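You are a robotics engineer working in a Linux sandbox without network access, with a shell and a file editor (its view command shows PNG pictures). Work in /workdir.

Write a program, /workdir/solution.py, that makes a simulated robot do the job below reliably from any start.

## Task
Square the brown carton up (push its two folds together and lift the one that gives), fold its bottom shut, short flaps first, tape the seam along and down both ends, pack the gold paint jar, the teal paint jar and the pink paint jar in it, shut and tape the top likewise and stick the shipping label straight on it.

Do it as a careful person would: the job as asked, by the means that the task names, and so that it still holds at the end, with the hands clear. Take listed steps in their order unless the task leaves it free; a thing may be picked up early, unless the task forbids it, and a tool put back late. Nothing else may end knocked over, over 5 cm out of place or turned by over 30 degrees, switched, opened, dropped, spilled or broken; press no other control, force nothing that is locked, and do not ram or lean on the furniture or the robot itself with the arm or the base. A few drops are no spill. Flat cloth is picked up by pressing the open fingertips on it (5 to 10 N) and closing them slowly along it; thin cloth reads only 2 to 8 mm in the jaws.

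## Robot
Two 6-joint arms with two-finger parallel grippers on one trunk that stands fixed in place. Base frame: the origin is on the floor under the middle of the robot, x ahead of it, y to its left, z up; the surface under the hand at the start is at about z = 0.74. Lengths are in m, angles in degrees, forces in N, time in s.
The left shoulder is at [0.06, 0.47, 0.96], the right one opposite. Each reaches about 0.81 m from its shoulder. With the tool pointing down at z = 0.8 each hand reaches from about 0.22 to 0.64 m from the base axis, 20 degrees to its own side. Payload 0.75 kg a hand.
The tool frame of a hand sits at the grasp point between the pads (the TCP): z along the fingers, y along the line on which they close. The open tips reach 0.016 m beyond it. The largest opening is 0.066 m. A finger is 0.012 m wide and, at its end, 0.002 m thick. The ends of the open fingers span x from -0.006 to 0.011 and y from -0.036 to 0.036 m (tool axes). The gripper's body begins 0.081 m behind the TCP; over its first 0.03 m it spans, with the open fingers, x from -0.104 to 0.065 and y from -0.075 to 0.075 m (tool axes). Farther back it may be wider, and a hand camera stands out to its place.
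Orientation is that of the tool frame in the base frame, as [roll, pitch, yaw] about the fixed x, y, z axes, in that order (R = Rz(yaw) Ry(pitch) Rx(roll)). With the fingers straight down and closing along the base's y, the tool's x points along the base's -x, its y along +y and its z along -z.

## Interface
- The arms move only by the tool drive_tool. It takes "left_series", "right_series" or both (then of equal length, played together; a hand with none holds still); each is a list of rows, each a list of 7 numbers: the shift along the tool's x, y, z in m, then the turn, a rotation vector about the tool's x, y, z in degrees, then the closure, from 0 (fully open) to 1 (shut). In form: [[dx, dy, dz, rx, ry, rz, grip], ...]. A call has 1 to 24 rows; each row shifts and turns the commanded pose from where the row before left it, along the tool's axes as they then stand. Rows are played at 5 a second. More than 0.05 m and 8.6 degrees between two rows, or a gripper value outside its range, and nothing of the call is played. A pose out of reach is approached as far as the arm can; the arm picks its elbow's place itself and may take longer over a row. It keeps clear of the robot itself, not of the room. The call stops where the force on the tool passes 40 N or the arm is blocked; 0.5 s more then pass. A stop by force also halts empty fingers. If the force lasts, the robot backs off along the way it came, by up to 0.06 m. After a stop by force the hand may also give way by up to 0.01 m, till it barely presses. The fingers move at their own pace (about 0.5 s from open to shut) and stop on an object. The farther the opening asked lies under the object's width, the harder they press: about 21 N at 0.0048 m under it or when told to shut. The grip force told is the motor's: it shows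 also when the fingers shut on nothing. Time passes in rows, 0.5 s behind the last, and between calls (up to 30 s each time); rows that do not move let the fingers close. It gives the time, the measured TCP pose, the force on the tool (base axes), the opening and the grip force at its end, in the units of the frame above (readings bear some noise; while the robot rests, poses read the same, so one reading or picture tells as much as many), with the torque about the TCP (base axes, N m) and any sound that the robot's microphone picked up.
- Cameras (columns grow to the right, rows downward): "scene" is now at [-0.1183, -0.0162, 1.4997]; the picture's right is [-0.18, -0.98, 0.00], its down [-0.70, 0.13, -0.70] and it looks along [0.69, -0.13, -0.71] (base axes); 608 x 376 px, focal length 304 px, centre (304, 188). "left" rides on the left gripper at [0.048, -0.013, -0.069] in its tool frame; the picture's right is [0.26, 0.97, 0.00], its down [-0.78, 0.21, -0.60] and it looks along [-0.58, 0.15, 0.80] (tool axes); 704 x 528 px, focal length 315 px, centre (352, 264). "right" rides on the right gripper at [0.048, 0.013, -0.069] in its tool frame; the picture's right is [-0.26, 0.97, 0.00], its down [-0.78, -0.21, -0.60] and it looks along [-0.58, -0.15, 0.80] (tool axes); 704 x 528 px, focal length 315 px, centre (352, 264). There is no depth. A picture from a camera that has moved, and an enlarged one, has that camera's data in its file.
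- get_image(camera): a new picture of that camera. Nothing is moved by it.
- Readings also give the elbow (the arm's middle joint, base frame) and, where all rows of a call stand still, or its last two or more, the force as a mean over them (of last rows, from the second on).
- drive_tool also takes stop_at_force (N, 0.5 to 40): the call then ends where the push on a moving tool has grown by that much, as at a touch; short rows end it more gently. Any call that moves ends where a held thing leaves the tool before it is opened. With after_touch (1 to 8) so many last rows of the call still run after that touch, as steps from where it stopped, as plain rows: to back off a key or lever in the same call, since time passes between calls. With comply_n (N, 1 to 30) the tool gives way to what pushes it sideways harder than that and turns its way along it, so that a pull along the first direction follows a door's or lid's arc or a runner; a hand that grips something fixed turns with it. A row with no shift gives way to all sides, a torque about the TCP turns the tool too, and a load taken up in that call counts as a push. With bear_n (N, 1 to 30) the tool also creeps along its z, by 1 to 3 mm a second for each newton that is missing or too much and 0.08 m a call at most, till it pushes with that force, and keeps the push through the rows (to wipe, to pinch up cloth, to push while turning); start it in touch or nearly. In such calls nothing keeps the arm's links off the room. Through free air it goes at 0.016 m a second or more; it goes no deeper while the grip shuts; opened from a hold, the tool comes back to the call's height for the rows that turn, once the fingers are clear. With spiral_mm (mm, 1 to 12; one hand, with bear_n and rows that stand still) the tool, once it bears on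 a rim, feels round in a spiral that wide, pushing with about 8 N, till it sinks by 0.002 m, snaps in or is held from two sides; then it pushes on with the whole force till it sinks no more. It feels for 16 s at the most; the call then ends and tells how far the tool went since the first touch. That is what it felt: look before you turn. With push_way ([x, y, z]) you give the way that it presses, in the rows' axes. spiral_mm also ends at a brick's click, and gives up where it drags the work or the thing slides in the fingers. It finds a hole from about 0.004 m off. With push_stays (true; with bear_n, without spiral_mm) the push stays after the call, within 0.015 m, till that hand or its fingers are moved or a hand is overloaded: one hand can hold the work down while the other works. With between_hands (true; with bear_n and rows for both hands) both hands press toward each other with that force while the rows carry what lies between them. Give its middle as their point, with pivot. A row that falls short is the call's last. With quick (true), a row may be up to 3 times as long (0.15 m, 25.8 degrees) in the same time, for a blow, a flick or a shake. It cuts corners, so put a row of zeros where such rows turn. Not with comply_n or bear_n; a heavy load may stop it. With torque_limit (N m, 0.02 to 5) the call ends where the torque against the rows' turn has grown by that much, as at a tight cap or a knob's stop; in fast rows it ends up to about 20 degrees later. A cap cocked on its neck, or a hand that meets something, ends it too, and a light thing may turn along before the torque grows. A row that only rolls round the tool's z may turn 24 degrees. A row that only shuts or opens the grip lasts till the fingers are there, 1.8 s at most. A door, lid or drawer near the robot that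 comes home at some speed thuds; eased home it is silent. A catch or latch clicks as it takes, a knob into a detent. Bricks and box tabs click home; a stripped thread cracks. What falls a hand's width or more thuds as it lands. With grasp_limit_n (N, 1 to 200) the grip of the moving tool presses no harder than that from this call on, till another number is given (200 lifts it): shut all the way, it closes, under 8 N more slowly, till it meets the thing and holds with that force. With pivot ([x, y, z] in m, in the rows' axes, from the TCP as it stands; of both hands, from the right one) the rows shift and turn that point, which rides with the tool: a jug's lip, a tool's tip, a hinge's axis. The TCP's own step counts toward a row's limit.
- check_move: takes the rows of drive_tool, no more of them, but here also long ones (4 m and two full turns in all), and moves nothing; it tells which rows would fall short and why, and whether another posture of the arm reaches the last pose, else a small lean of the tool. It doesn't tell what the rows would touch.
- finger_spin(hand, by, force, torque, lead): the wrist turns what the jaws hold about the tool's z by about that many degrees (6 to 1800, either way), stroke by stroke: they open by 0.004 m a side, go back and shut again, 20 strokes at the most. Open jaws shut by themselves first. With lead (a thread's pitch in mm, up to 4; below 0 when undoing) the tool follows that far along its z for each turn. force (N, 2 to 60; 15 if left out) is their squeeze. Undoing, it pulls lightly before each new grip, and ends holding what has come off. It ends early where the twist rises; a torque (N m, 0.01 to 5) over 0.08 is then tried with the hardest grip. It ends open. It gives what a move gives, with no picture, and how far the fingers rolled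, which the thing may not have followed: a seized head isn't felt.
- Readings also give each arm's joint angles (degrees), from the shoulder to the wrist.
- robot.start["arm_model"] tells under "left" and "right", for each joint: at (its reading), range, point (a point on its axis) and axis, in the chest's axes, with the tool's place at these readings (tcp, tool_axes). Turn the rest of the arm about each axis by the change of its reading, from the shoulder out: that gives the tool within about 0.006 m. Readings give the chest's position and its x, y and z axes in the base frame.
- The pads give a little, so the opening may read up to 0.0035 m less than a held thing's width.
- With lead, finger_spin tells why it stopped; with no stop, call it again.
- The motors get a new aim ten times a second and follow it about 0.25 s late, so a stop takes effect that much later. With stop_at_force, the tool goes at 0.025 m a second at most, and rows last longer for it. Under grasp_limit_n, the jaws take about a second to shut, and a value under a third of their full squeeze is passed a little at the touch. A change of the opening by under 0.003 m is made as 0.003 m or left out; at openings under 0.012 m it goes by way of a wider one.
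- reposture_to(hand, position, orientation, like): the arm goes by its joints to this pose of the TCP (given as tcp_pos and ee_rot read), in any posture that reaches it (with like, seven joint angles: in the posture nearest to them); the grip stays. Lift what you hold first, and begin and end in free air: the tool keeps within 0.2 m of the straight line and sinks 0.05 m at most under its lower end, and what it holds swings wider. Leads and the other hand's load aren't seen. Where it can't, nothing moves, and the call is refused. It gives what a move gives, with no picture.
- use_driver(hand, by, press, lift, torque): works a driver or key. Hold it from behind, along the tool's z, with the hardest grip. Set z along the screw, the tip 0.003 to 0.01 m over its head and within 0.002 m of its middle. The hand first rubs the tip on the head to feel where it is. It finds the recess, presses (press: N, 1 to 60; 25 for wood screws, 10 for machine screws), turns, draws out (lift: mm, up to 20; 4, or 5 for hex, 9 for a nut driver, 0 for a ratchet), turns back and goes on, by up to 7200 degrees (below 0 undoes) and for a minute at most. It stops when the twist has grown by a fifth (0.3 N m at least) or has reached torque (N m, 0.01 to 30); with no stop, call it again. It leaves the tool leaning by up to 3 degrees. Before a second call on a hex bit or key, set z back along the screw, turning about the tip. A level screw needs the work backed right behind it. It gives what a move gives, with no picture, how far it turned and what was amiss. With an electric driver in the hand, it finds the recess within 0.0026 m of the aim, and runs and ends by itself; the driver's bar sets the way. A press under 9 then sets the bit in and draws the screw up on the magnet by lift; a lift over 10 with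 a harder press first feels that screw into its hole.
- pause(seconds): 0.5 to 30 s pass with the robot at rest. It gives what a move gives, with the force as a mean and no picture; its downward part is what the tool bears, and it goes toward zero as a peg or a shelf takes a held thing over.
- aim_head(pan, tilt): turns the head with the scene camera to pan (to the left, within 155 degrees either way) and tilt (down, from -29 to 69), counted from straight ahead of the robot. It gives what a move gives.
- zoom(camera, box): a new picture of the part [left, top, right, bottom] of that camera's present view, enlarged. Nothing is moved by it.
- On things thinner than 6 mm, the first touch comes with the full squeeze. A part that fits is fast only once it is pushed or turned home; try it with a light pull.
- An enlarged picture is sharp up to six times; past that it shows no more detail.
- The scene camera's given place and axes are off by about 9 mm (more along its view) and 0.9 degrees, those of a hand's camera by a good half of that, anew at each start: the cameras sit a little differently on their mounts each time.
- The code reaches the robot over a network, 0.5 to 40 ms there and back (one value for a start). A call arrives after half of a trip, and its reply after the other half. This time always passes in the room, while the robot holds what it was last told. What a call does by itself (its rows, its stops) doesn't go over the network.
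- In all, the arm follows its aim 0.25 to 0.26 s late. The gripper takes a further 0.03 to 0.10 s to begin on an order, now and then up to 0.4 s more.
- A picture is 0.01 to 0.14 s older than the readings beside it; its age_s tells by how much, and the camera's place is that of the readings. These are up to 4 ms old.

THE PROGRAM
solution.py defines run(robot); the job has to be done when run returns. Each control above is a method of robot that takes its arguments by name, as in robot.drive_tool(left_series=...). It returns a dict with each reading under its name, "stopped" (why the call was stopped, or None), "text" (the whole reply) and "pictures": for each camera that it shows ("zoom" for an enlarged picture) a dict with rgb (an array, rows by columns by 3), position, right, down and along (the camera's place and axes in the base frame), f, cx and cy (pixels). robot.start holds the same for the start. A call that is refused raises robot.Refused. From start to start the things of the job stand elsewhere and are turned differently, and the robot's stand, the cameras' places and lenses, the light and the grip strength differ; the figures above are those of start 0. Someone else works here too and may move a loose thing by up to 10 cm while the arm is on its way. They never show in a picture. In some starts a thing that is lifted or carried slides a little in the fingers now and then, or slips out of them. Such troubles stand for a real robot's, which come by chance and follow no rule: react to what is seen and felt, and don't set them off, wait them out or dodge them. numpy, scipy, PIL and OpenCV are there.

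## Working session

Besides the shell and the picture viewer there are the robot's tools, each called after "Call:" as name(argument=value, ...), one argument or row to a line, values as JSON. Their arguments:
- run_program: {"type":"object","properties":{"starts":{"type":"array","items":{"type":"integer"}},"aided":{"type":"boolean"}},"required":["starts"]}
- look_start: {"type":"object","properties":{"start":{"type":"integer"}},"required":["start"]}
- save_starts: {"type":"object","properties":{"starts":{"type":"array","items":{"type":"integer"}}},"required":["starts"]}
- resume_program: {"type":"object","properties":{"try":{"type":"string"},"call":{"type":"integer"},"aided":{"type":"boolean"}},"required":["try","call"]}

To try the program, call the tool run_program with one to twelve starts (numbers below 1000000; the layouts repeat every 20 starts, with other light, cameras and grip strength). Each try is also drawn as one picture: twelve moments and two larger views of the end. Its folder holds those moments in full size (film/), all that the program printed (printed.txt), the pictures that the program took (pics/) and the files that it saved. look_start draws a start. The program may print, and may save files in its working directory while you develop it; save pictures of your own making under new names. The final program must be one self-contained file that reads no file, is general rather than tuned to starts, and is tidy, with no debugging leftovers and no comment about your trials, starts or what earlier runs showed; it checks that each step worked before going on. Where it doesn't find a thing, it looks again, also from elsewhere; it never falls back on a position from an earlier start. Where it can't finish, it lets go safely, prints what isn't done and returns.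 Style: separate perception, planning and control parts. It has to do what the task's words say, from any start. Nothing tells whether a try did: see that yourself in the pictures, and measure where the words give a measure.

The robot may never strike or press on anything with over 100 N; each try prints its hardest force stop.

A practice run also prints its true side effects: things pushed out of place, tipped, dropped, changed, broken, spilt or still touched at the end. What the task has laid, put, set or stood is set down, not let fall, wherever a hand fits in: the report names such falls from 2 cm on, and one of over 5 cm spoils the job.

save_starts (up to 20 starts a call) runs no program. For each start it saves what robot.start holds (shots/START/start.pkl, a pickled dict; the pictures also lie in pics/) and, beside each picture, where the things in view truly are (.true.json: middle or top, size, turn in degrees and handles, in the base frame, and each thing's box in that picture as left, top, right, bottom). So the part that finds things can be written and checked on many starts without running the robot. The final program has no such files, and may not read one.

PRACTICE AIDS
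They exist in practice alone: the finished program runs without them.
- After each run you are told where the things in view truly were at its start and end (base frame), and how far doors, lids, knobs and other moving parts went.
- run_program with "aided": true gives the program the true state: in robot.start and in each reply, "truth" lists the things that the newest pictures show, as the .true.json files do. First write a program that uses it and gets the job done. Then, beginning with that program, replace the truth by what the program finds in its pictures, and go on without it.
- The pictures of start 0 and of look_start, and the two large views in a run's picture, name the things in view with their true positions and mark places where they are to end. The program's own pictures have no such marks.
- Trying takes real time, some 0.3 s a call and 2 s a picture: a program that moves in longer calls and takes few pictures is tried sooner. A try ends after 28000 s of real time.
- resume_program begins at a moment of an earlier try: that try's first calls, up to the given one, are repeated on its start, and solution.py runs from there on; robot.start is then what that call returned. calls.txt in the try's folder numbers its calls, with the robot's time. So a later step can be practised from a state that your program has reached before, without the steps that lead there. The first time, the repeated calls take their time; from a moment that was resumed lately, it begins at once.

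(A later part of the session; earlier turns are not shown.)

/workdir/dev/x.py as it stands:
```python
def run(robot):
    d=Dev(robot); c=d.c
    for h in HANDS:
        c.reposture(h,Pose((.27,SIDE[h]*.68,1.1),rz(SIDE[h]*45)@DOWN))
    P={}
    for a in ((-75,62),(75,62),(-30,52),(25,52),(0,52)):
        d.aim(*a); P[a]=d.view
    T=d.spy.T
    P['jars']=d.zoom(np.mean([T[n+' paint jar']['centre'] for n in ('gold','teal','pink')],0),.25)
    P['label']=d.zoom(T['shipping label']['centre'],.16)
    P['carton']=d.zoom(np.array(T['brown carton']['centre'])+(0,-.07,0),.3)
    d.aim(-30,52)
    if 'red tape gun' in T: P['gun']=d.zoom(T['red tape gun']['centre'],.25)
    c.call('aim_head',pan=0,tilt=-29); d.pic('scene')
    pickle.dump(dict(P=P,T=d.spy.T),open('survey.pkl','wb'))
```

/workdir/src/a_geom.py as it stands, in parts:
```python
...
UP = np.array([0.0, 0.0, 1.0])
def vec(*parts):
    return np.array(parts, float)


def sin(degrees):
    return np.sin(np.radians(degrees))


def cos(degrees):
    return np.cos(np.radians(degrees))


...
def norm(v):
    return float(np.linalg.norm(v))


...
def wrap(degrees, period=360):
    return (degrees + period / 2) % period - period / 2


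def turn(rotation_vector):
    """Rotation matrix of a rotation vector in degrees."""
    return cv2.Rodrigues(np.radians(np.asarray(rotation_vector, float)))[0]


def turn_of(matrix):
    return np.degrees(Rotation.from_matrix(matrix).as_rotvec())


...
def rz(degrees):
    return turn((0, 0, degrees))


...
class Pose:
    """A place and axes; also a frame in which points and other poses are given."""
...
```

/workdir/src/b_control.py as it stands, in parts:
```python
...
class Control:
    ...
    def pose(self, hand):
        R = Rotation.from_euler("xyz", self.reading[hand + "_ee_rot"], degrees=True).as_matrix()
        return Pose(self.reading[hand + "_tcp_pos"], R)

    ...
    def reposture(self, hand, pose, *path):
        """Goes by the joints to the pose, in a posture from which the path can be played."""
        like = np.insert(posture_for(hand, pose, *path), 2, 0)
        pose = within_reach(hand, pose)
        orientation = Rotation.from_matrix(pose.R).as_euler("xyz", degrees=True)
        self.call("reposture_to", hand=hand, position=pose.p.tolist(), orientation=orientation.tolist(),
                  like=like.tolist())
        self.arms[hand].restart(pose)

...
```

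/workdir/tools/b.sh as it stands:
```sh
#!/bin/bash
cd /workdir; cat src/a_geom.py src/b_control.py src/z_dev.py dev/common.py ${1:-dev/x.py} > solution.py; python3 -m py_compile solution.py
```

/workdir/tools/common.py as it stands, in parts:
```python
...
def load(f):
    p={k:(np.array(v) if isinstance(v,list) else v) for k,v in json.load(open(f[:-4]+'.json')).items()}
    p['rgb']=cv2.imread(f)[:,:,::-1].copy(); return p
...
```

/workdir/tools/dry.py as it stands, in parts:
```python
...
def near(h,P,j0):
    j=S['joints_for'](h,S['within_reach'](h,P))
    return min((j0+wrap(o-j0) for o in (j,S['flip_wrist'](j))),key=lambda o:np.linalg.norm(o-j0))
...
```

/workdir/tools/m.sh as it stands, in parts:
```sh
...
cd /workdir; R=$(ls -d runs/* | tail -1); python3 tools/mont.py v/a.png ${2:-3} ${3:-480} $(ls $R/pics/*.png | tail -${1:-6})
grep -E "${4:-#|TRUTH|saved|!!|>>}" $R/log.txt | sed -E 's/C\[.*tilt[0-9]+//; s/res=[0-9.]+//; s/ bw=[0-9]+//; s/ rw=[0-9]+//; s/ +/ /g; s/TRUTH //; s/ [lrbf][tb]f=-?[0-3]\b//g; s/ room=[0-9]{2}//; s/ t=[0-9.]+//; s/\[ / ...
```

View /workdir/v/a.png

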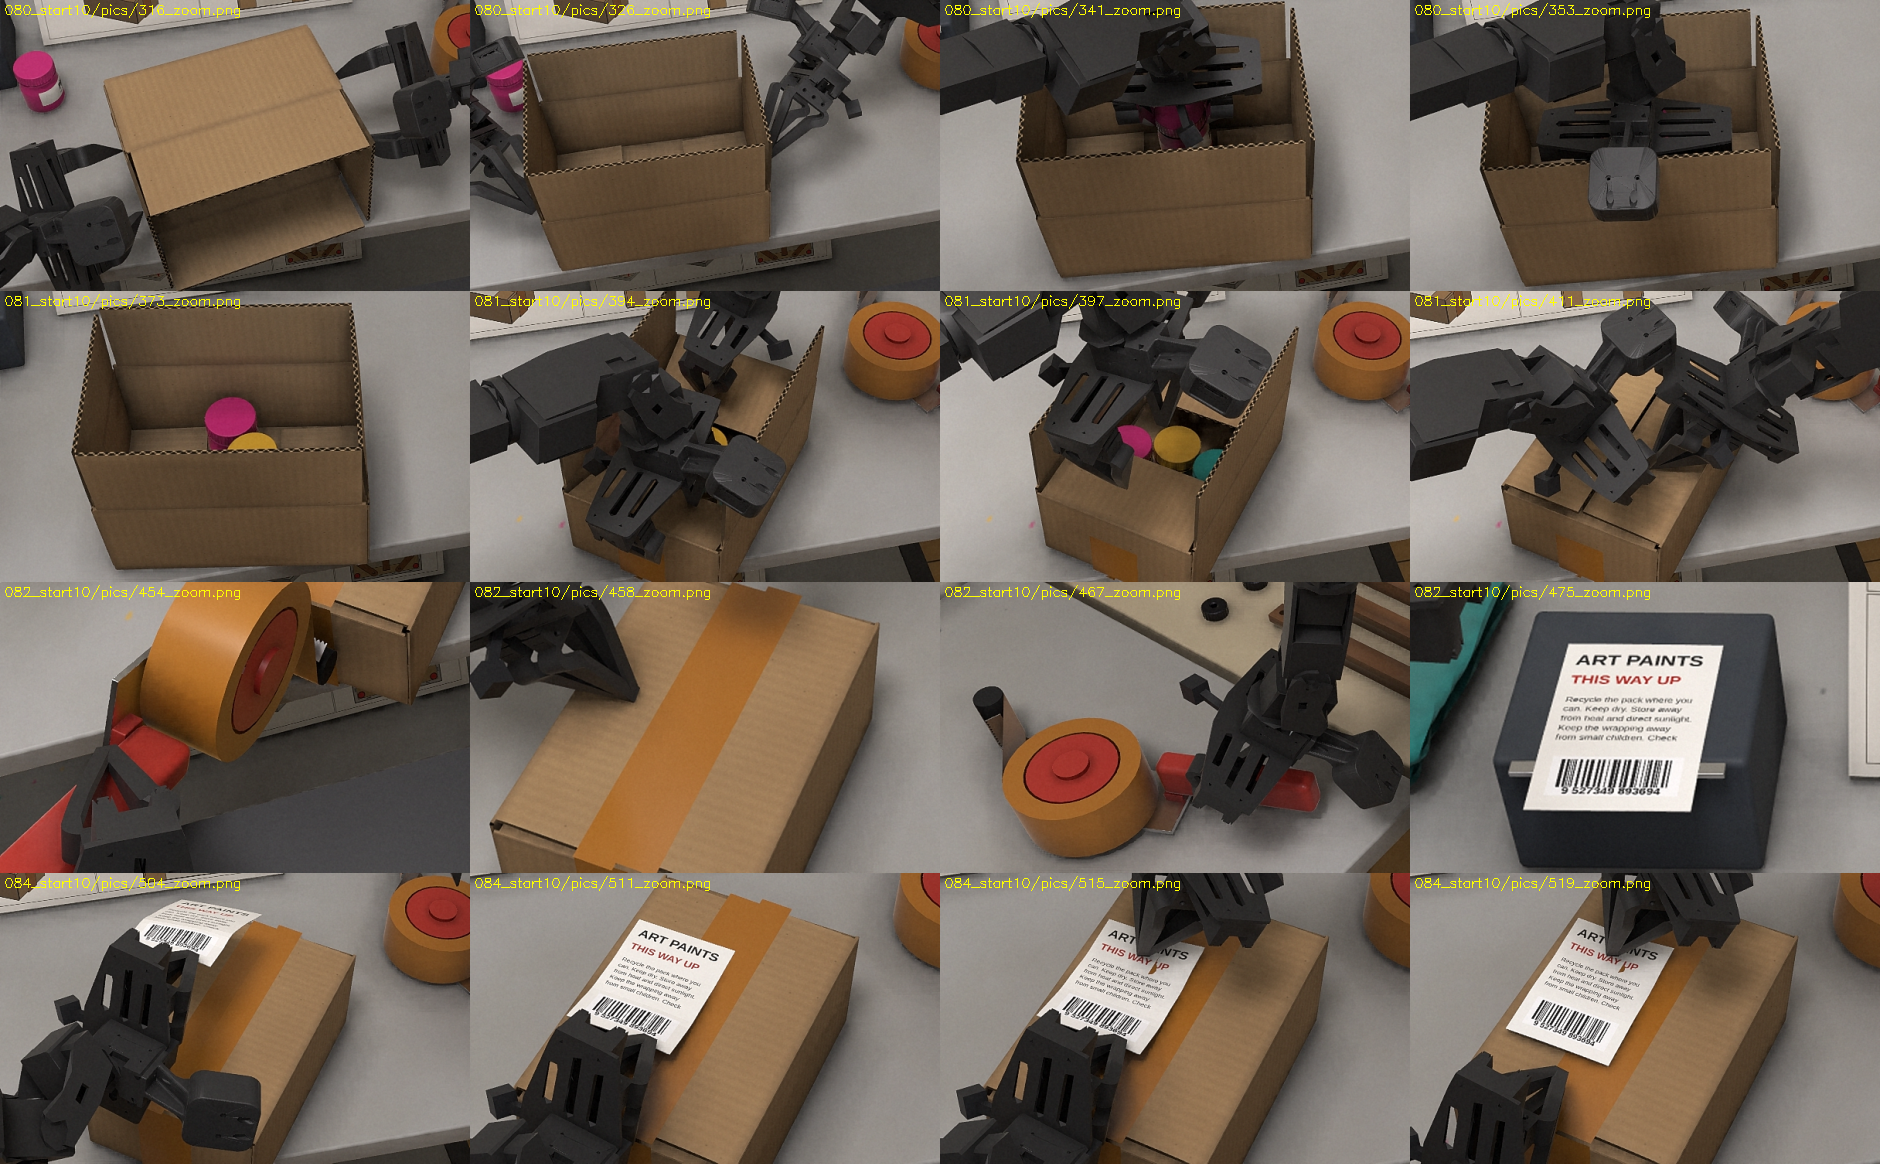

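```bash
cd /workdir
git init -q . 2>/dev/null; mkdir -p old; cp -r src old/src_ctx5; git mv -k src/b_control.py src/e_control.py 2>/dev/null || mv src/b_control.py src/e_control.py; ls src; rm -rf .git
sed -i 's/src\/b_control.py/src\/e_control.py/' tools/b.sh
cat > src/b_things.py <<'E'
# ----- the things -------------------------------------------------------------------------------------
# A shape is a list of convex parts, each an array of its corners.

TABLE = 0.74
PLATE_FRONT, PLATE_REAR, PLATE_SIDE, PLATE_TOP = 0.18, -0.24, 0.605, 0.83
JARS = ("gold", "teal", "pink")
JAR_RADIUS, JAR_HEIGHT = 0.024, 0.064
LENGTH, WIDTH, DEPTH, FLAP, CARD = 0.22, 0.15, 0.096, 0.075, 0.0035
LABEL_LENGTH, LABEL_WIDTH, FEEDER_TOP = 0.114, 0.076, 0.815


def block(xs, ys, zs):
    return np.array([(x, y, z) for x in xs for y in ys for z in zs], float)


def cylinder(x, y, radius, zs):
    return np.array([(x + radius * cos(a), y + radius * sin(a), z) for a in range(0, 360, 15) for z in zs])


def placed(pose, shape):
    return [pose @ part for part in shape]


def on_table(x, y, yaw=0.0, height=0.0):
    return Pose((x, y, TABLE + height), rz(yaw))


JAR = [cylinder(0, 0, 0.0238, (0.003, 0.043)), cylinder(0, 0, 0.0225, (0.05, JAR_HEIGHT))]
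LABEL = [block((-LABEL_LENGTH / 2, LABEL_LENGTH / 2), (-LABEL_WIDTH / 2, LABEL_WIDTH / 2), (0,))]
LEAFLET = [np.array([(x, y, z) for x, z in ((0, 0), (0.134, 0.265)) for y in (-0.21, 0.21)])]

# The tape gun's frame: from the middle of the roller, x toward the nose, z up as the gun lies on the table.
GUN_AXIS_HEIGHT = 0.029
GUN_ROLL = [cylinder(-0.11, 0.058, 0.055, (-0.023, 0.025))]
GUN_RED = [cylinder(-0.11, 0.058, 0.037, (0.026,)), block((-0.294, -0.174), (0.0215, 0.0415), (-0.017, 0.017))]

# The flat carton's frame: x toward its top flaps, from the middle of the wall that lies on the table.
FOLD_LEFT, FOLD_RIGHT = LENGTH / 2, -LENGTH / 2 - WIDTH
FLAT_CARTON = [block((-0.123, 0.123), (FOLD_RIGHT, -0.039), (0.003, 0.011)),
               block((-0.119, 0.119), (-0.039, FOLD_LEFT - 0.002), (0.003, 0.008))]
E
cat > src/c_percept.py <<'E'
# =====================================================================================================
# Perception
# =====================================================================================================

# hue, its tolerance, and the ranges of saturation and of brightness; the table is grey with brightness 1
COLOURS = {
    "card": (31, 13, (0.22, 0.61), (0.15, 9)),
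    "tape": (30, 6.5, (0.6, 9), (0.25, 9)),
    "brown": (31, 13, (0.22, 9), (0.15, 9)),
    "gold": (43, 6.5, (0.5, 9), (0.5, 9)),
    "teal": (177, 20, (0.4, 9), (0.3, 9)),
    "pink": (331, 16, (0.42, 9), (0.4, 9)),
    "red": (3, 13, (0.42, 9), (0.3, 9)),
    "white": (0, 999, (-9, 0.15), (1.25, 9)),
    "grey": (0, 999, (-9, 0.13), (0.68, 1.3)),
    "dark": (0, 999, (-9, 0.28), (-9, 0.6)),
}


def ramp(excess, width):
    return np.clip(0.5 + excess / width, 0, 1)


class View:
    """A picture with the camera that took it."""

    def __init__(self, picture, mount=Pose((0, 0, 0)), grey=128.0):
        self.picture = picture
        self.pose = Pose(picture["position"], np.column_stack([picture[k] for k in ("right", "down", "along")])) @ mount
        self.focal, self.centre = picture["f"], vec(picture["cx"], picture["cy"]) - 0.5
        self.size = vec(*picture["rgb"].shape[1::-1])
        self.grey, self.hsv = grey, None

    def pixels(self, points):
        seen = (np.asarray(points) - self.pose.p) @ self.pose.R
        return self.centre + self.focal * seen[..., :2] / np.maximum(seen[..., 2:], 1e-3)

    def on_level(self, pixels, z):
        """Where the rays through the pixels meet a level."""
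        flat = (np.asarray(pixels, float) - self.centre) / self.focal
        rays = np.concatenate([flat, np.ones_like(flat[..., :1])], -1) @ self.pose.R.T
        return self.pose.p + rays * (z - self.pose.p[2]) / rays[..., 2:]

    def scale(self, point):
        """Pixels to a metre at a point."""
        return self.focal / ((np.asarray(point) - self.pose.p) @ self.pose.R[:, 2])

    def colour(self, name):
        """From 0 to 1 for each pixel."""
        if self.hsv is None:
            balanced = cv2.GaussianBlur(np.float32(self.picture["rgb"] / self.grey), (0, 0), 0.7)
            self.hsv = cv2.split(cv2.cvtColor(balanced, cv2.COLOR_RGB2HSV))
        hue, tolerance, *ranges = COLOURS[name]
        match = ramp(tolerance - np.abs(wrap(self.hsv[0] - hue)), 4)
        for channel, (low, high) in zip(self.hsv[1:], ranges):
            match = match * ramp(np.minimum(channel - low, high - channel), 0.1)
        return np.float32(match)

    def mask(self, shape):
        mask = np.zeros(self.picture["rgb"].shape[:2], np.uint8)
        for part in shape:
            corners = np.int32(np.clip(self.pixels(part), -9000, 9000) * 16)
            cv2.fillConvexPoly(mask, cv2.convexHull(corners), 1, cv2.LINE_8, 4)
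        return mask

    def at(self, image, points, outside=0.0):
        """The values of an image of this view at points of the room."""
        return sample(image, self.pixels(points), outside)

    def evidence(self, name):
        """1 where a thing of that colour is, -1 where it is not, 0 where an arm may hide it."""
        return (2 * self.colour(name) - 1) * (1 - self.colour("dark"))


def sample(image, pixels, outside=0.0):
    return ndimage.map_coordinates(image, [pixels[..., 1], pixels[..., 0]], order=1, cval=outside)


def covered(view, evidence, shape):
    mask = view.mask(shape)
    return cv2.mean(evidence, mask)[0] * cv2.countNonZero(mask)


def climb(score, guess, steps, halvings=5):
    """Pattern search for the numbers with the highest score."""
    best, steps = vec(*guess), vec(*steps)
    top = score(best)
    ways = list(np.eye(len(best)))
    ways += [a + sign * b for k, a in enumerate(ways) for b in ways[:k] for sign in (1, -1)]
    for _ in range(halvings + 1):
        for _ in range(12):
            before = top
            for way in ways:
                for sign in (1, -1):
                    while (tried := score(best + sign * way * steps)) > top:
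                        best, top = best + sign * way * steps, tried
            if top == before:
                break
        steps = steps / 2
    return best, top


def filled(view, name, shape):
    """The share of a shape's unhidden part that has the colour."""
    mask = view.mask(shape)
    return cv2.mean(view.colour(name), mask)[0] / max(1e-3, cv2.mean(1 - view.colour("dark") * (1 - view.colour(name)), mask)[0])


# ----- the scene camera's mount and colours -----------------------------------------------------------

def plate_edges():
    """Points on the rear and side edges of the robot's own base plate, and the ways out from them."""
    rear = [((PLATE_REAR, y, PLATE_TOP), (-1, 0, 0)) for y in np.linspace(-0.585, 0.585, 70)]
    sides = [((x, s * PLATE_SIDE, PLATE_TOP), (0, s, 0)) for x in np.linspace(-0.23, -0.08, 25) for s in (1, -1)]
    return (np.array(column, float) for column in zip(*rear, *sides))


def edges_seen(view, reach):
    """The plate's edge points that show as a step from dark to bright, with their pixels and normals."""
    points, ways = plate_edges()
    pixels = view.pixels(points)
    along = view.pixels(points + 0.001 * np.cross(UP, ways)) - pixels
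    along /= np.linalg.norm(along, axis=1, keepdims=True) + 1e-9
    normal = along[:, ::-1] * (-1, 1)
    offsets = np.arange(-reach, reach + 0.1, 0.25)
    across = pixels[:, None] + offsets[:, None] * normal[:, None]
    bright = np.float32(view.picture["rgb"].max(2))
    profile = np.mean([sample(bright, across + k * along[:, None], np.nan) for k in (-1, 0, 1)], 0)
    slope = ndimage.gaussian_filter1d(profile, 3, axis=1, order=1, mode="nearest")
    found = []
    for k in np.flatnonzero(np.isfinite(profile).all(1)):
        peak = slope[k].argmax()
        if 8 <= peak < len(offsets) - 8 and profile[k, peak + 8] > 1.4 * profile[k, peak - 8]:
            before, top, after = slope[k, peak - 1:peak + 2]
            offset = offsets[peak] + 0.125 * (before - after) / (before - 2 * top + after - 1e-9)
            found.append((*points[k], *(pixels[k] + offset * normal[k]), *normal[k]))
    return np.reshape(found, (-1, 7))


def mount_from(pictures):
    """How the scene camera truly sits on its mount, from pictures of the base plate."""
    usual = vec(0.006, 0.006, 0.009, 0.6, 0.6, 0.6)
    numbers = np.zeros(6)

    def mount(x):
        return Pose(x[:3], turn(x[3:]))

    for reach in (16, 7, 4):
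        seen = [edges_seen(View(picture, mount(numbers)), reach * picture["f"] / 250) for picture in pictures]

        def misses(x):
            gaps = [np.sum((View(picture, mount(x)).pixels(rows[:, :3]) - rows[:, 3:5]) * rows[:, 5:], 1)
                    for picture, rows in zip(pictures, seen)]
            return np.concatenate([*gaps, 0.25 * x / usual])

        numbers = optimize.least_squares(misses, numbers, loss="cauchy", f_scale=reach / 10, x_scale=usual).x
    return mount(numbers)


def table_grid(step):
    return np.stack(np.meshgrid(np.arange(0.1, 0.85, step), np.arange(-0.85, 0.9, step), TABLE, indexing="ij"), -1)[:, :, 0]


def table_grey(view):
    """The colour of the bare table in this camera."""
    points = block(np.linspace(0.32, 0.6, 15), np.linspace(-0.3, 0.7, 40), (TABLE,))
    colours = np.stack([view.at(np.float32(channel), points) for channel in cv2.split(view.picture["rgb"])], -1)
    return np.median(colours[(colours.min(1) > 0.75 * colours.max(1)) & (colours.max(1) > 0.8 * np.median(colours))], 0)


# ----- the things -------------------------------------------------------------------------------------

def blobs(view, mask, z, least):
    """The middles, on a level, of the patches of at least that area (m2) over the table; the largest first."""
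    _, _, stats, middles = cv2.connectedComponentsWithStats(np.uint8(mask > 0.5))
    found = [(area / view.scale(point) ** 2, point)
             for area, point in zip(stats[1:, cv2.CC_STAT_AREA], view.on_level(middles[1:], z))]
    return [point for area, point in sorted(found, key=lambda blob: -blob[0])
            if area > least and 0.17 < point[0] < 0.8 and abs(point[1]) < 0.9]


def find_jar(view, colour, foot=TABLE):
    """The foot of the upright jar of that colour, or None."""
    match, evidence = view.colour(colour), view.evidence(colour)
    best, found = 0.3, None
    for point in blobs(view, match, foot + 0.04, 0.0006):
        def jar(x):
            return placed(Pose((*x, foot)), JAR)

        place, _ = climb(lambda x: covered(view, evidence, jar(x)), point[:2], (0.008, 0.008), 4)
        around = [Pose((*place, foot)) @ cylinder(0, 0, 0.036, (-0.005, 0.07))]
        ring = view.mask(around) - view.mask(jar(place))
        quality = filled(view, colour, jar(place)) - 1.5 * cv2.mean(match, ring)[0]
        if quality > best:
            best, found = quality, vec(*place, foot)
    return found


def fit_on_table(view, layers, starts, height=0.0, steps=(0.016, 0.016, 8)):
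    """The place and yaw at which the shapes of the layers, each with its evidence, fit best."""
    def score(x):
        return sum(covered(view, evidence, placed(on_table(*x, height), shape)) for evidence, shape in layers)

    rough = max((climb(score, start, steps, 1) for start in starts), key=lambda result: result[1])[0]
    return on_table(*climb(score, rough, np.divide(steps, 4), 3)[0], height)


def find_gun(view):
    """The frame of the tape gun as it lies, or None."""
    rolls = blobs(view, view.colour("tape"), TABLE + 0.04, 0.002)
    starts = [(*(roll - rz(yaw) @ (-0.11, 0.058, 0))[:2], yaw) for roll in rolls[:3] for yaw in (-30, 10, 50)]
    if not starts:
        return None
    body = np.maximum(view.evidence("tape"), view.evidence("red"))
    gun = fit_on_table(view, [(view.evidence("red"), GUN_RED), (body, GUN_ROLL)], starts, GUN_AXIS_HEIGHT)
    return gun if filled(view, "red", placed(gun, GUN_RED)) > 0.7 else None


def find_flat_carton(view):
    """The frame of the carton as it lies flat, or None."""
    middles = blobs(view, view.colour("card"), TABLE + 0.007, 0.015)
    starts = [(*(middle + rz(yaw) @ (0, WIDTH / 2, 0))[:2], yaw) for middle in middles[:2] for yaw in (-25, 0, 25)]
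    if not starts:
        return None
    flat = fit_on_table(view, [(view.evidence("card"), FLAT_CARTON)], starts)
    return flat if filled(view, "card", placed(flat, FLAT_CARTON)) > 0.85 else None


def paper(view):
    """White paper, its print included."""
    size = 2 * int(0.006 * view.scale((0.5, 0, TABLE))) + 1
    closed = cv2.morphologyEx(np.uint8(view.colour("white") > 0.5), cv2.MORPH_CLOSE, np.ones((size, size)))
    return np.maximum(view.colour("white"), np.float32(cv2.erode(np.uint8(ndimage.binary_fill_holes(closed)), None)))


def find_label(view, z, yaws=(-25, 0, 25), near=None):
    """The frame of the label where it lies level, x along it, or None."""
    sheet = paper(view)
    best, found = 0.6, None
    for middle in blobs(view, sheet, z, 0.003)[:5]:
        if near is not None and norm(middle[:2] - near[:2]) > 0.12:
            continue
        label = fit_on_table(view, [(2 * sheet - 1, LABEL)], [(*middle[:2], yaw) for yaw in yaws], z - TABLE, (0.008, 0.008, 8))
        inside = view.mask(placed(label, LABEL))
        ring = view.mask(placed(label, [LABEL[0] * 1.3])) - inside
        quality = cv2.mean(sheet, inside)[0] - cv2.mean(sheet, ring)[0]
        if quality > best:
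            best, found = quality, label
    return found


def find_leaflet(view):
    """The middle of the foot of the leaflet that stands behind the work, x toward its back, or None."""
    sheet = paper(view)
    middles = blobs(view, sheet, TABLE + 0.13, 0.03)
    starts = [(middle[0] - 0.067, middle[1], 0) for middle in middles if abs(middle[1]) < 0.5]
    return fit_on_table(view, [(2 * sheet - 1, LEAFLET)], starts) if starts else None
E
cat > tools/pt1.py <<'E'
import pickle,glob,time
for f in ('a_geom','b_things','c_percept'): exec(open(f'/workdir/src/{f}.py').read())
np.set_printoptions(precision=1,suppress=True,linewidth=200)
D={f.split('start')[1].split('/')[0]:pickle.load(open(f,'rb')) for f in sorted(glob.glob('/workdir/runs/086_*/survey.pkl'))}
for k,v in D.items():
    P,T=v['P'],v['T']; t0=time.time(); M=mount_from([P[a] for a in((-75,62),(75,62))]); g=table_grey(View(P[0,52],M)); V=lambda n:View(P[n],M,g)
    o=[]
    for n in JARS:
        j=find_jar(V('jars'),n); o.append(None if j is None else (j-T[n+' paint jar']['centre'])[:2]*1e3)
    def err(F,t,off=(0,0,0),dy=90): return None if F is None or t is None else np.r_[((F@off)-t['centre'])[:2]*1e3,wrap(F.yaw-t['yaw']-dy)]
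    F=find_flat_carton(V('carton')); L=find_label(V('label'),FEEDER_TOP); Lf=find_leaflet(V((0,52))); G=find_gun(V('gun')) if 'gun' in P else find_gun(V((-30,52)))
    print(k,M.p*1e3,turn_of(M.R),'J',*o,'C',err(F,T['brown carton']),'L',err(L,T['shipping label']),'Lf',err(Lf,T.get('carton leaflet')),'G',err(G,T.get('red tape gun'),(-.1415,.0505,0),0),round(time.time()-t0,1))
E
python3 tools/pt1.py
```

```text
a_geom.py
e_control.py
z_dev.py
0 [3.2 1.2 1.8] [-0.1 -0.6  0.1] J [27.5  2.7] [-1.1 -0.1] [0.6 0.3] C [0.6 3.6 0. ] L [-0.5 -0.2 -0.2] Lf [-79.1   2.    1.2] G [ 2.8  6.1 -0.5] 0.7
1 [  4.6   1.3 -15. ] [ 0.9 -1.  -0.4] J [0.7 0.6] [-0.3  0.7] [-0.5  0.3] C [-3.6  2.8  0.2] L [0.  0.6 0. ] Lf [-74.3  -2.9   0.2] G [ 2.5  6.5 -1. ] 0.6
2 [11.9 12.9  2. ] [ 0.5 -0.8  0.2] J [ 0.5 -0.8] [ 0.1 -0.6] [14.4  0.2] C [-1.9  5.8  0. ] L [ 0.6 -0.3 -0.2] Lf [-80.1  -4.3   2.5] G [ 2.4  8.1 -1. ] 0.6
3 [ 1.4  4.8 -3. ] [0.8 0.6 0.1] J [ 0.3 -0.1] [ 0.4 -0.5] [1.5 0.3] C [-1.8  2.2  1. ] L [1.9 0.5 0. ] Lf [-75.5  -1.3   1. ] G None 0.6
5 [-9.1 -0.1 17.3] [ 1.2  1.3 -1.2] J [-1.1 -2.2] [ 0.9 -1. ] [ 0.1 -0.6] C [1.8 1.2 1.8] L [-0.7 -1.6  0.5] Lf [-79.3  -3.2   3. ] G [4.1 4.4 0.5] 0.6
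6 [ 3.4 -0.3 16.7] [-0.8  0.1 -0.4] J [0.5 0.2] [-0.9 -0.2] [25.7  3.8] C [-3.3  1.4  1.5] L [-1.   0.3  0.5] Lf [-84.   -1.1   1.8] G None 0.6
7 [-6.8  4.1 12.4] [ 0.1 -0.3  0. ] J [0.1 0.1] [-2.6 -1.1] [28.   0.6] C [ 0.2 -0.2  1. ] L [-0.9  0.   0.5] Lf [-78.1  -5.6   2.2] G [ 4.4  2.8 -0.5] 0.8
8 [  6.3   5.5 -18.3] [-0.6 -0.7 -0.1] J [ 0.8 -1.4] [-1.2 -0.1] [ 0.9 -1. ] C [-2.4  4.2  0. ] L [-1.  -0.8 -1. ] Lf [-74.3  -1.7   2.5] G None 0.7
9 [3.5 7.7 7.7] [ 0.1 -0.5 -0.4] J [0.7 0.3] [-0.6 -0.2] [ 1.  -0.1] C [-2.5  2.5  1.5] L [0.2 0.3 0.2] Lf [-84.4   0.5   0. ] G None 0.6
```

```bash
cd /workdir && cat > tools/pt.py <<'E'
import pickle,glob,time,sys
for f in ('a_geom','b_things','c_percept'): exec(open(f'/workdir/src/{f}.py').read())
np.set_printoptions(precision=1,suppress=True,linewidth=200)
def surveys():
    for f in sorted(glob.glob('/workdir/runs/086_*/survey.pkl')):
        v=pickle.load(open(f,'rb')); P,T=v['P'],v['T']; M=mount_from([P[a] for a in((-75,62),(75,62))]); g=table_grey(View(P[0,52],M))
        yield f.split('start')[1].split('/')[0],{n:View(p,M,g) for n,p in P.items()},T
def overlay(view,shapes,k=2,gain=1.3,tag=''):
    im=cv2.resize(np.uint8(np.clip(view.picture['rgb'][...,::-1]*gain,0,255)),None,fx=k,fy=k,interpolation=cv2.INTER_CUBIC)
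    for shape,col in zip(shapes,((0,255,0),(255,0,0),(0,0,255),(255,255,0))):
        for part in shape: cv2.polylines(im,[cv2.convexHull(np.int32(((view.pixels(part)+.5)*k-.5)*16))],True,col,1,cv2.LINE_AA,4)
    cv2.putText(im,tag,(4,16),0,.55,(0,255,255),1); return im
def sheet(ims,cols,name='/workdir/v/a.png'):
    h,w=max(i.shape[0] for i in ims),max(i.shape[1] for i in ims); out=np.zeros((h*-(-len(ims)//cols),w*cols,3),np.uint8)
    for n,i in enumerate(ims): out[n//cols*h:n//cols*h+i.shape[0],n%cols*w:n%cols*w+i.shape[1]]=i
    cv2.imwrite(name,out)
E
cat > tools/pt2.py <<'E'
from pt import *
ims=[]
for k,V,T in surveys():
    if k in '27':
        c=T['brown carton']; F=on_table(*c['centre'][:2],c['yaw']+90); ims.append(overlay(V['carton'],[placed(F,FLAT_CARTON)],1.5))
        g=T['red tape gun']; G=Pose(g['centre'],rz(g['yaw']))@Pose((.1415,-.0505,0)); ims.append(overlay(V['gun'],[placed(G,GUN_RED+GUN_ROLL+[cylinder(0,0,.012,(-.025,.025))])],1.5))
sheet(ims,2)
E
python3 tools/pt2.py
```

```text
(no output)
```

View /workdir/v/a.png

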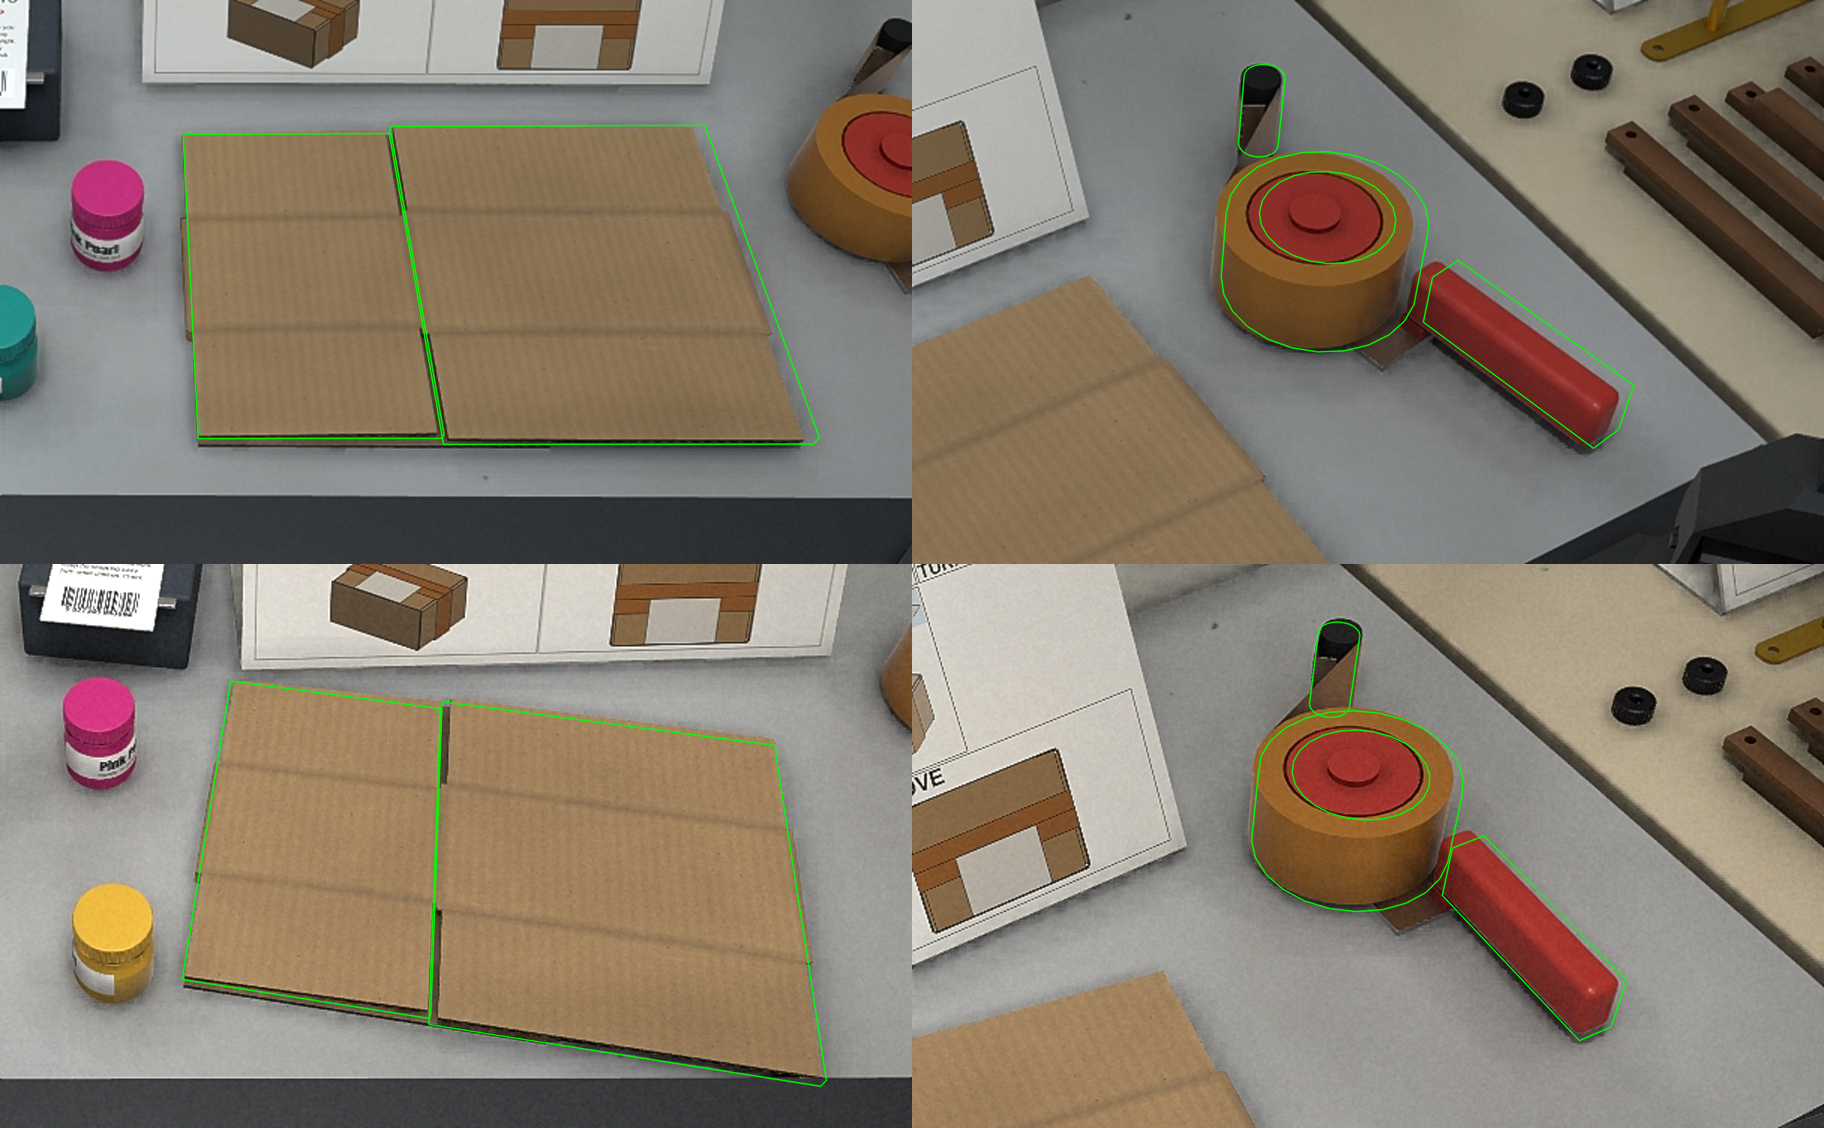

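```bash
cd /workdir && cat runs/*/log.txt | grep '!!' | sed -E 's/[0-9]+(\.[0-9]+)?/N/g' | cut -c1-260 | sort | uniq -c | sort -rn | head -24; grep -E '>>|#' runs/082_start10/log.txt | sed -n '8,75p' | sed -E 's/ t=[0-9.]+//; s/ room=[0-9]+//; s/ +/ /g' | cut -c1-150
```

```text
     32    !! None ['stops so far: N, the hardest at N N']
     30    !! None ["right joints allow a turn about the tool's z of: [N, -N]"]
     28    !! None ['heard: rip']
     12    !! stopped in row N (right hand): the force on the tool passed its limit at N N (the readings are from after the stop); the commanded pose is now the measured one []
      9    !! None ['heard: snap']
      9    !! None ['heard: rip, rip']
      5    !! stopped in row N (right hand): the force on the tool passed its limit at N N (the readings are from after the stop); the commanded pose is now the measured one ['stops so far: N, the hardest at N N', 'stopped in row N (right hand): the force on the tool 
      5    !! stopped in row N (left hand): the force on the tool passed its limit at N N (the readings are from after the stop); the commanded pose is now the measured one ['stops so far: N, the hardest at N N', 'stopped in row N (left hand): the force on the tool pa
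      5    !! None ['left hand out of reach, approached as far as the arm can: row N (row N: joint N at its end (N is at the shoulder); short by N m and N degrees)']
      2    !! stopped in row N (right hand): the held thing left the tool; the commanded pose is now the measured one []
      2    !! None ['left_mean force: [N, -N, -N]', 'right_mean force: [N, N, N]', "right joints allow a turn about the tool's z of: [N, -N]"]
      2    !! None ['heard: snap, rip']
      2    !! None ['heard: rip, snap']
      2    !! None ["right hand out of reach, approached as far as the arm can: row N (row N: the arm can't take that pose from this posture; short by N m and N degrees)"]
      1    !! stopped in row N (left hand): the held thing left the tool; the commanded pose is now the measured one ['stopped in row N (left hand): the held thing left the tool; the commanded pose is now the measured one']
      1    !! stopped in row N (left hand): the force on the tool passed its limit at N N (the readings are from after the stop); the commanded pose is now the measured one []
      1    !! stopped in row N (left hand): the arm was blocked (hand on the other arm); the commanded pose is now the measured one ['the left wrist leant on something, up to N N', 'stops so far: N, the hardest at N N', 'stopped in row N (left hand): the arm was block
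      1    !! stopped (right hand): the force on the tool passed its limit at N N (the readings are from after the stop); the commanded pose is now the measured one ['the left wrist leant on something, up to N N', 'stops so far: N, the hardest at N N', 'stopped (right
      1    !! None ['right hand out of reach, approached as far as the arm can: row N (row N: the arm would meet the other arm; short by N m and N degrees)', 'the left wrist leant on something, up to N N', 'stops so far: N, the hardest at N N']
      1    !! None ['right hand out of reach, approached as far as the arm can: row N (row N: the arm would meet the other arm; short by N m and N degrees)', 'stops so far: N, the hardest at N N']
      1    !! None ['right hand out of reach, approached as far as the arm can: row N (row N: the arm is stretched; short by N m and N degrees)']
      1    !! None ['right hand out of reach, approached as far as the arm can: row N (row N: joint N at its end (N is at the shoulder); short by N m and N degrees)']
      1    !! None ['left_mean force: [N, -N, -N]', 'right_mean force: [-N, -N, N]', "right joints allow a turn about the tool's z of: [N, -N]"]
      1    !! None ['left_mean force: [N, -N, -N]', 'right_mean force: [-N, -N, -N]', "right joints allow a turn about the tool's z of: [N, -N]"]
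#360 r p=[ 0.443 -0.426 1.077] e=[ 1 0 -2] r=[0 0 0] F=[13 2 2] w=0.0217 g=22
#361 r p=[ 0.442 -0.426 1.077] e=[ 0 0 -3] r=[0 0 0] F=[13 2 0] w=0.0217 g=22
 >> spun gun in hand: handle off [ 297. 26. -172.] pitch 127.4 pry -119.2
#362 r p=[ 0.583 -0.256 1.052] e=[ 1 -2 -4] r=[-1 0 0] F=[-7 -2 -5] w=0.0217 g=22
#365 r p=[ 0.584 -0.254 1.055] e=[ 2 0 -1] r=[0 0 0] F=[ -1 0 -11] w=0.0217 g=22
 >> grip [-0.2072 0.0359 -0.0088] [-1. 0. 1.]
#366 r p=[ 0.61 -0.273 0.983] e=[-1 0 -3] r=[-1 0 0] F=[-13 -1 -6] w=0.0217 g=22
 >> [ 0.15 -0.025 -25. ] roller [153. -4. -33.] lean -24 side -1 0.0217 []
#367 r p=[ 0.593 -0.26 0.981] e=[ 1 -2 -5] r=[-1 0 0] F=[21 2 -3] w=0.0217 g=22
 >> [ 0.125 -0.025 -25. ] roller [128. -5. -33.] lean -24 side -1 0.0217 []
#368 r p=[ 0.587 -0.258 0.983] e=[ 3 -6 -3] r=[-1 -1 0] F=[20 1 -4] w=0.0217 g=22
 >> [ 0.116 -0.025 -25. ] roller [128. -4. -34.] lean -23 side -0 0.0217 []
#369 r p=[ 0.584 -0.256 0.984] e=[ 4 -7 -2] r=[-1 -1 0] F=[22 -1 -3] w=0.022 g=22
 >> [ 0.11 -0.025 -25. ] roller [128. -6. -35.] lean -22 side -1 0.022 []
#370 r p=[ 0.579 -0.252 0.984] e=[ 4 -8 -2] r=[-1 -2 0] F=[21 -1 -4] w=0.0222 g=22
 >> [ 0.104 -0.025 -25. ] roller [129. -6. -40.] lean -20 side -1 0.0222 ['rip']
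#372 r p=[ 0.486 -0.178 1.081] e=[ 0 0 -2] r=[0 1 0] F=[14 7 0] w=0.0217 g=22
#373 r p=[ 0.485 -0.177 1.08 ] e=[ 0 0 -3] r=[0 1 0] F=[13 7 0] w=0.0217 g=22
 >> [0.105 0.035 8. ] roller [105. 4. 34.] lean 8 side 1 0.0217 ['rip']
 >> grip [-0.2041 0.0368 -0.0081] [-2. 2. 2.]
#374 r p=[ 0.484 -0.172 1.058] e=[ 2 3 16] r=[ 2 -1 0] F=[ 8 5 16] w=0.0217 g=22
 >> [ 0.1 -0.004 8. ] roller [95. 1. 13.] lean 7 side -1 0.0217 ['snap', 'rip']
#375 r p=[ 0.44 -0.143 1.057] e=[ 1 -2 16] r=[ 1 -2 0] F=[9 5 8] w=0.0217 g=22
 >> [ 0.045 -0.004 8. ] roller [43. -3. 13.] lean 7 side -1 0.0217 ['rip', 'rip']
#376 l p=[ 0.447 -0.04 0.874] e=[0 2 0] r=[0 0 0] F=[-17 14 1] w=0.0 g=16
#377 r p=[ 0.381 -0.098 1.057] e=[ 2 -2 16] r=[ 2 -1 0] F=[6 3 4] w=0.0217 g=22
 >> [-0.03 -0.004 8. ] roller [-35. -1. 13.] lean 7 side -0 0.0217 ['rip', 'rip']
#378 l p=[ 0.43 -0.068 0.863] e=[ 2 -2 24] r=[-2 0 0] F=[ 2 5 19] w=0.0 g=16
#379 r p=[ 0.331 -0.057 1.056] e=[ 3 0 15] r=[ 2 -1 0] F=[-2 -8 4] w=0.0217 g=22
 >> [-0.095 -0.004 8. ] roller [-104. 2. 13.] lean 6 side -0 0.0217 ['rip', 'rip']
#381 r p=[0.207 0.033 1.034] e=[-3 -1 -4] r=[0 1 0] F=[ 2 -14 -7] w=0.0217 g=22
#382 r p=[0.157 0.072 0.942] e=[-1 -1 -3] r=[1 1 0] F=[-1 5 -1] w=0.0217 g=22
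 >> [-0.125 -0.004 68. ] roller [-143. -9. -15.] lean 64 side -2 0.0217 []
#383 r p=[0.169 0.063 0.936] e=[-2 0 -6] r=[1 2 0] F=[-3 16 -8] w=0.0217 g=22
 >> [-0.105 0. 70. 0. ] roller [-124. -8. -16.] lean 66 side -2 0.0217 []
#384 r p=[0.171 0.063 0.936] e=[-8 1 -6] r=[1 2 0] F=[-2 -4 -1] w=0.0222 g=22
 >> [-0.095 0.006 72. 0.004] roller [-124. -5. -18.] lean 65 side -1 0.0222 []
#385 r p=[0.176 0.062 0.936] e=[-10 1 -6] r=[2 2 0] F=[-3 -3 -2] w=0.0235 g=22
 >> [-0.085 0.012 74. 0.008] roller [-124. -4. -26.] lean 62 side -2 0.0235 ['rip']
#386 r p=[0.178 0.064 0.917] e=[-9 2 -4] r=[2 2 0] F=[-5 5 -1] w=0.0235 g=22
 >> [-0.085 -0.008 74. 0.008] roller [-124. -2. -45.] lean 62 side -2 0.0235 ['rip']
#388 r p=[0.233 0.014 1.086] e=[-2 1 -3] r=[0 1 0] F=[ 1 15 0] w=0.0235 g=22
#389 r p=[ 0.253 -0. 1.1 ] e=[-2 1 -5] r=[0 1 0] F=[ 2 14 1] w=0.023 g=22
 >> [-0.16 0.06 15. ] roller [-192. 3. 55.] lean 8 side 1 0.023 ['snap']
#390 r p=[ 0.501 -0.189 1.151] e=[ 0 0 -2] r=[-1 0 1] F=[-14 -4 -13] w=0.0225 g=22
 >> [ 0.06 0.12 -10. ] roller [ 47. 2. 119.] lean -14 side 0 0.0225 []
#392 l p=[0.429 0.085 0.938] e=[ 0 1 -2] r=[0 0 0] F=[13 -8 -3] w=0.0 g=15
#393 r p=[ 0.446 -0.41 1.083] e=[2 2 1] r=[0 0 0] F=[13 2 0] w=0.0222 g=22
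#394 r p=[ 0.437 -0.428 1.08 ] e=[2 2 1] r=[0 0 0] F=[12 3 1] w=0.0222 g=22
#395 r p=[ 0.436 -0.43 0.887] e=[1 0 1] r=[0 0 1] F=[2 0 0] w=0.0222 g=22
#396 r p=[ 0.437 -0.431 0.835] e=[ 2 -1 2] r=[0 0 0] F=[ 2 -2 -1] w=0.0222 g=22
 >> over place gun in hand: handle off [ 97. 184. 362.] pitch 77.1 pry 7.1
#399 r p=[ 0.439 -0.43 0.769] e=[4 0 4] r=[0 0 0] F=[-7 -1 4] w=0.0217 g=22
 >> {'name': 'red tape gun', 'centre': [0.497, -0.195, 1.081], 'size': [0.307, 0.125, 0.058], 'yaw': 141.0, 'tilt': 91, 'foot_top_z': [0.917, 1.246], 
#401 r p=[ 0.437 -0.429 0.934] e=[2 1 5] r=[ 0 -1 0] F=[ 0 -1 -7] w=0.066 g=0
 >> {'name': 'red tape gun', 'centre': [0.497, -0.195, 1.081], 'size': [0.307, 0.125, 0.058], 'yaw': 141.0, 'tilt': 91, 'foot_top_z': [0.917, 1.246], 
#402 r p=[ 0.436 -0.429 1.026] e=[1 1 6] r=[ 0 -1 0] F=[ 1 1 -7] w=0.066 g=0
#404 l p=[0.43 0.086 1.019] e=[ 2 2 -1] r=[0 0 0] F=[ 2 -2 -5] w=0.0 g=16
 >> {'name': 'shipping label', 'centre': [0.601, 0.278, 0.815], 'size': [0.076, 0.114, 0.0], 'yaw': -87.0, 'tilt': 0, 'foot_top_z': [0.814, 0.816]} {'
```

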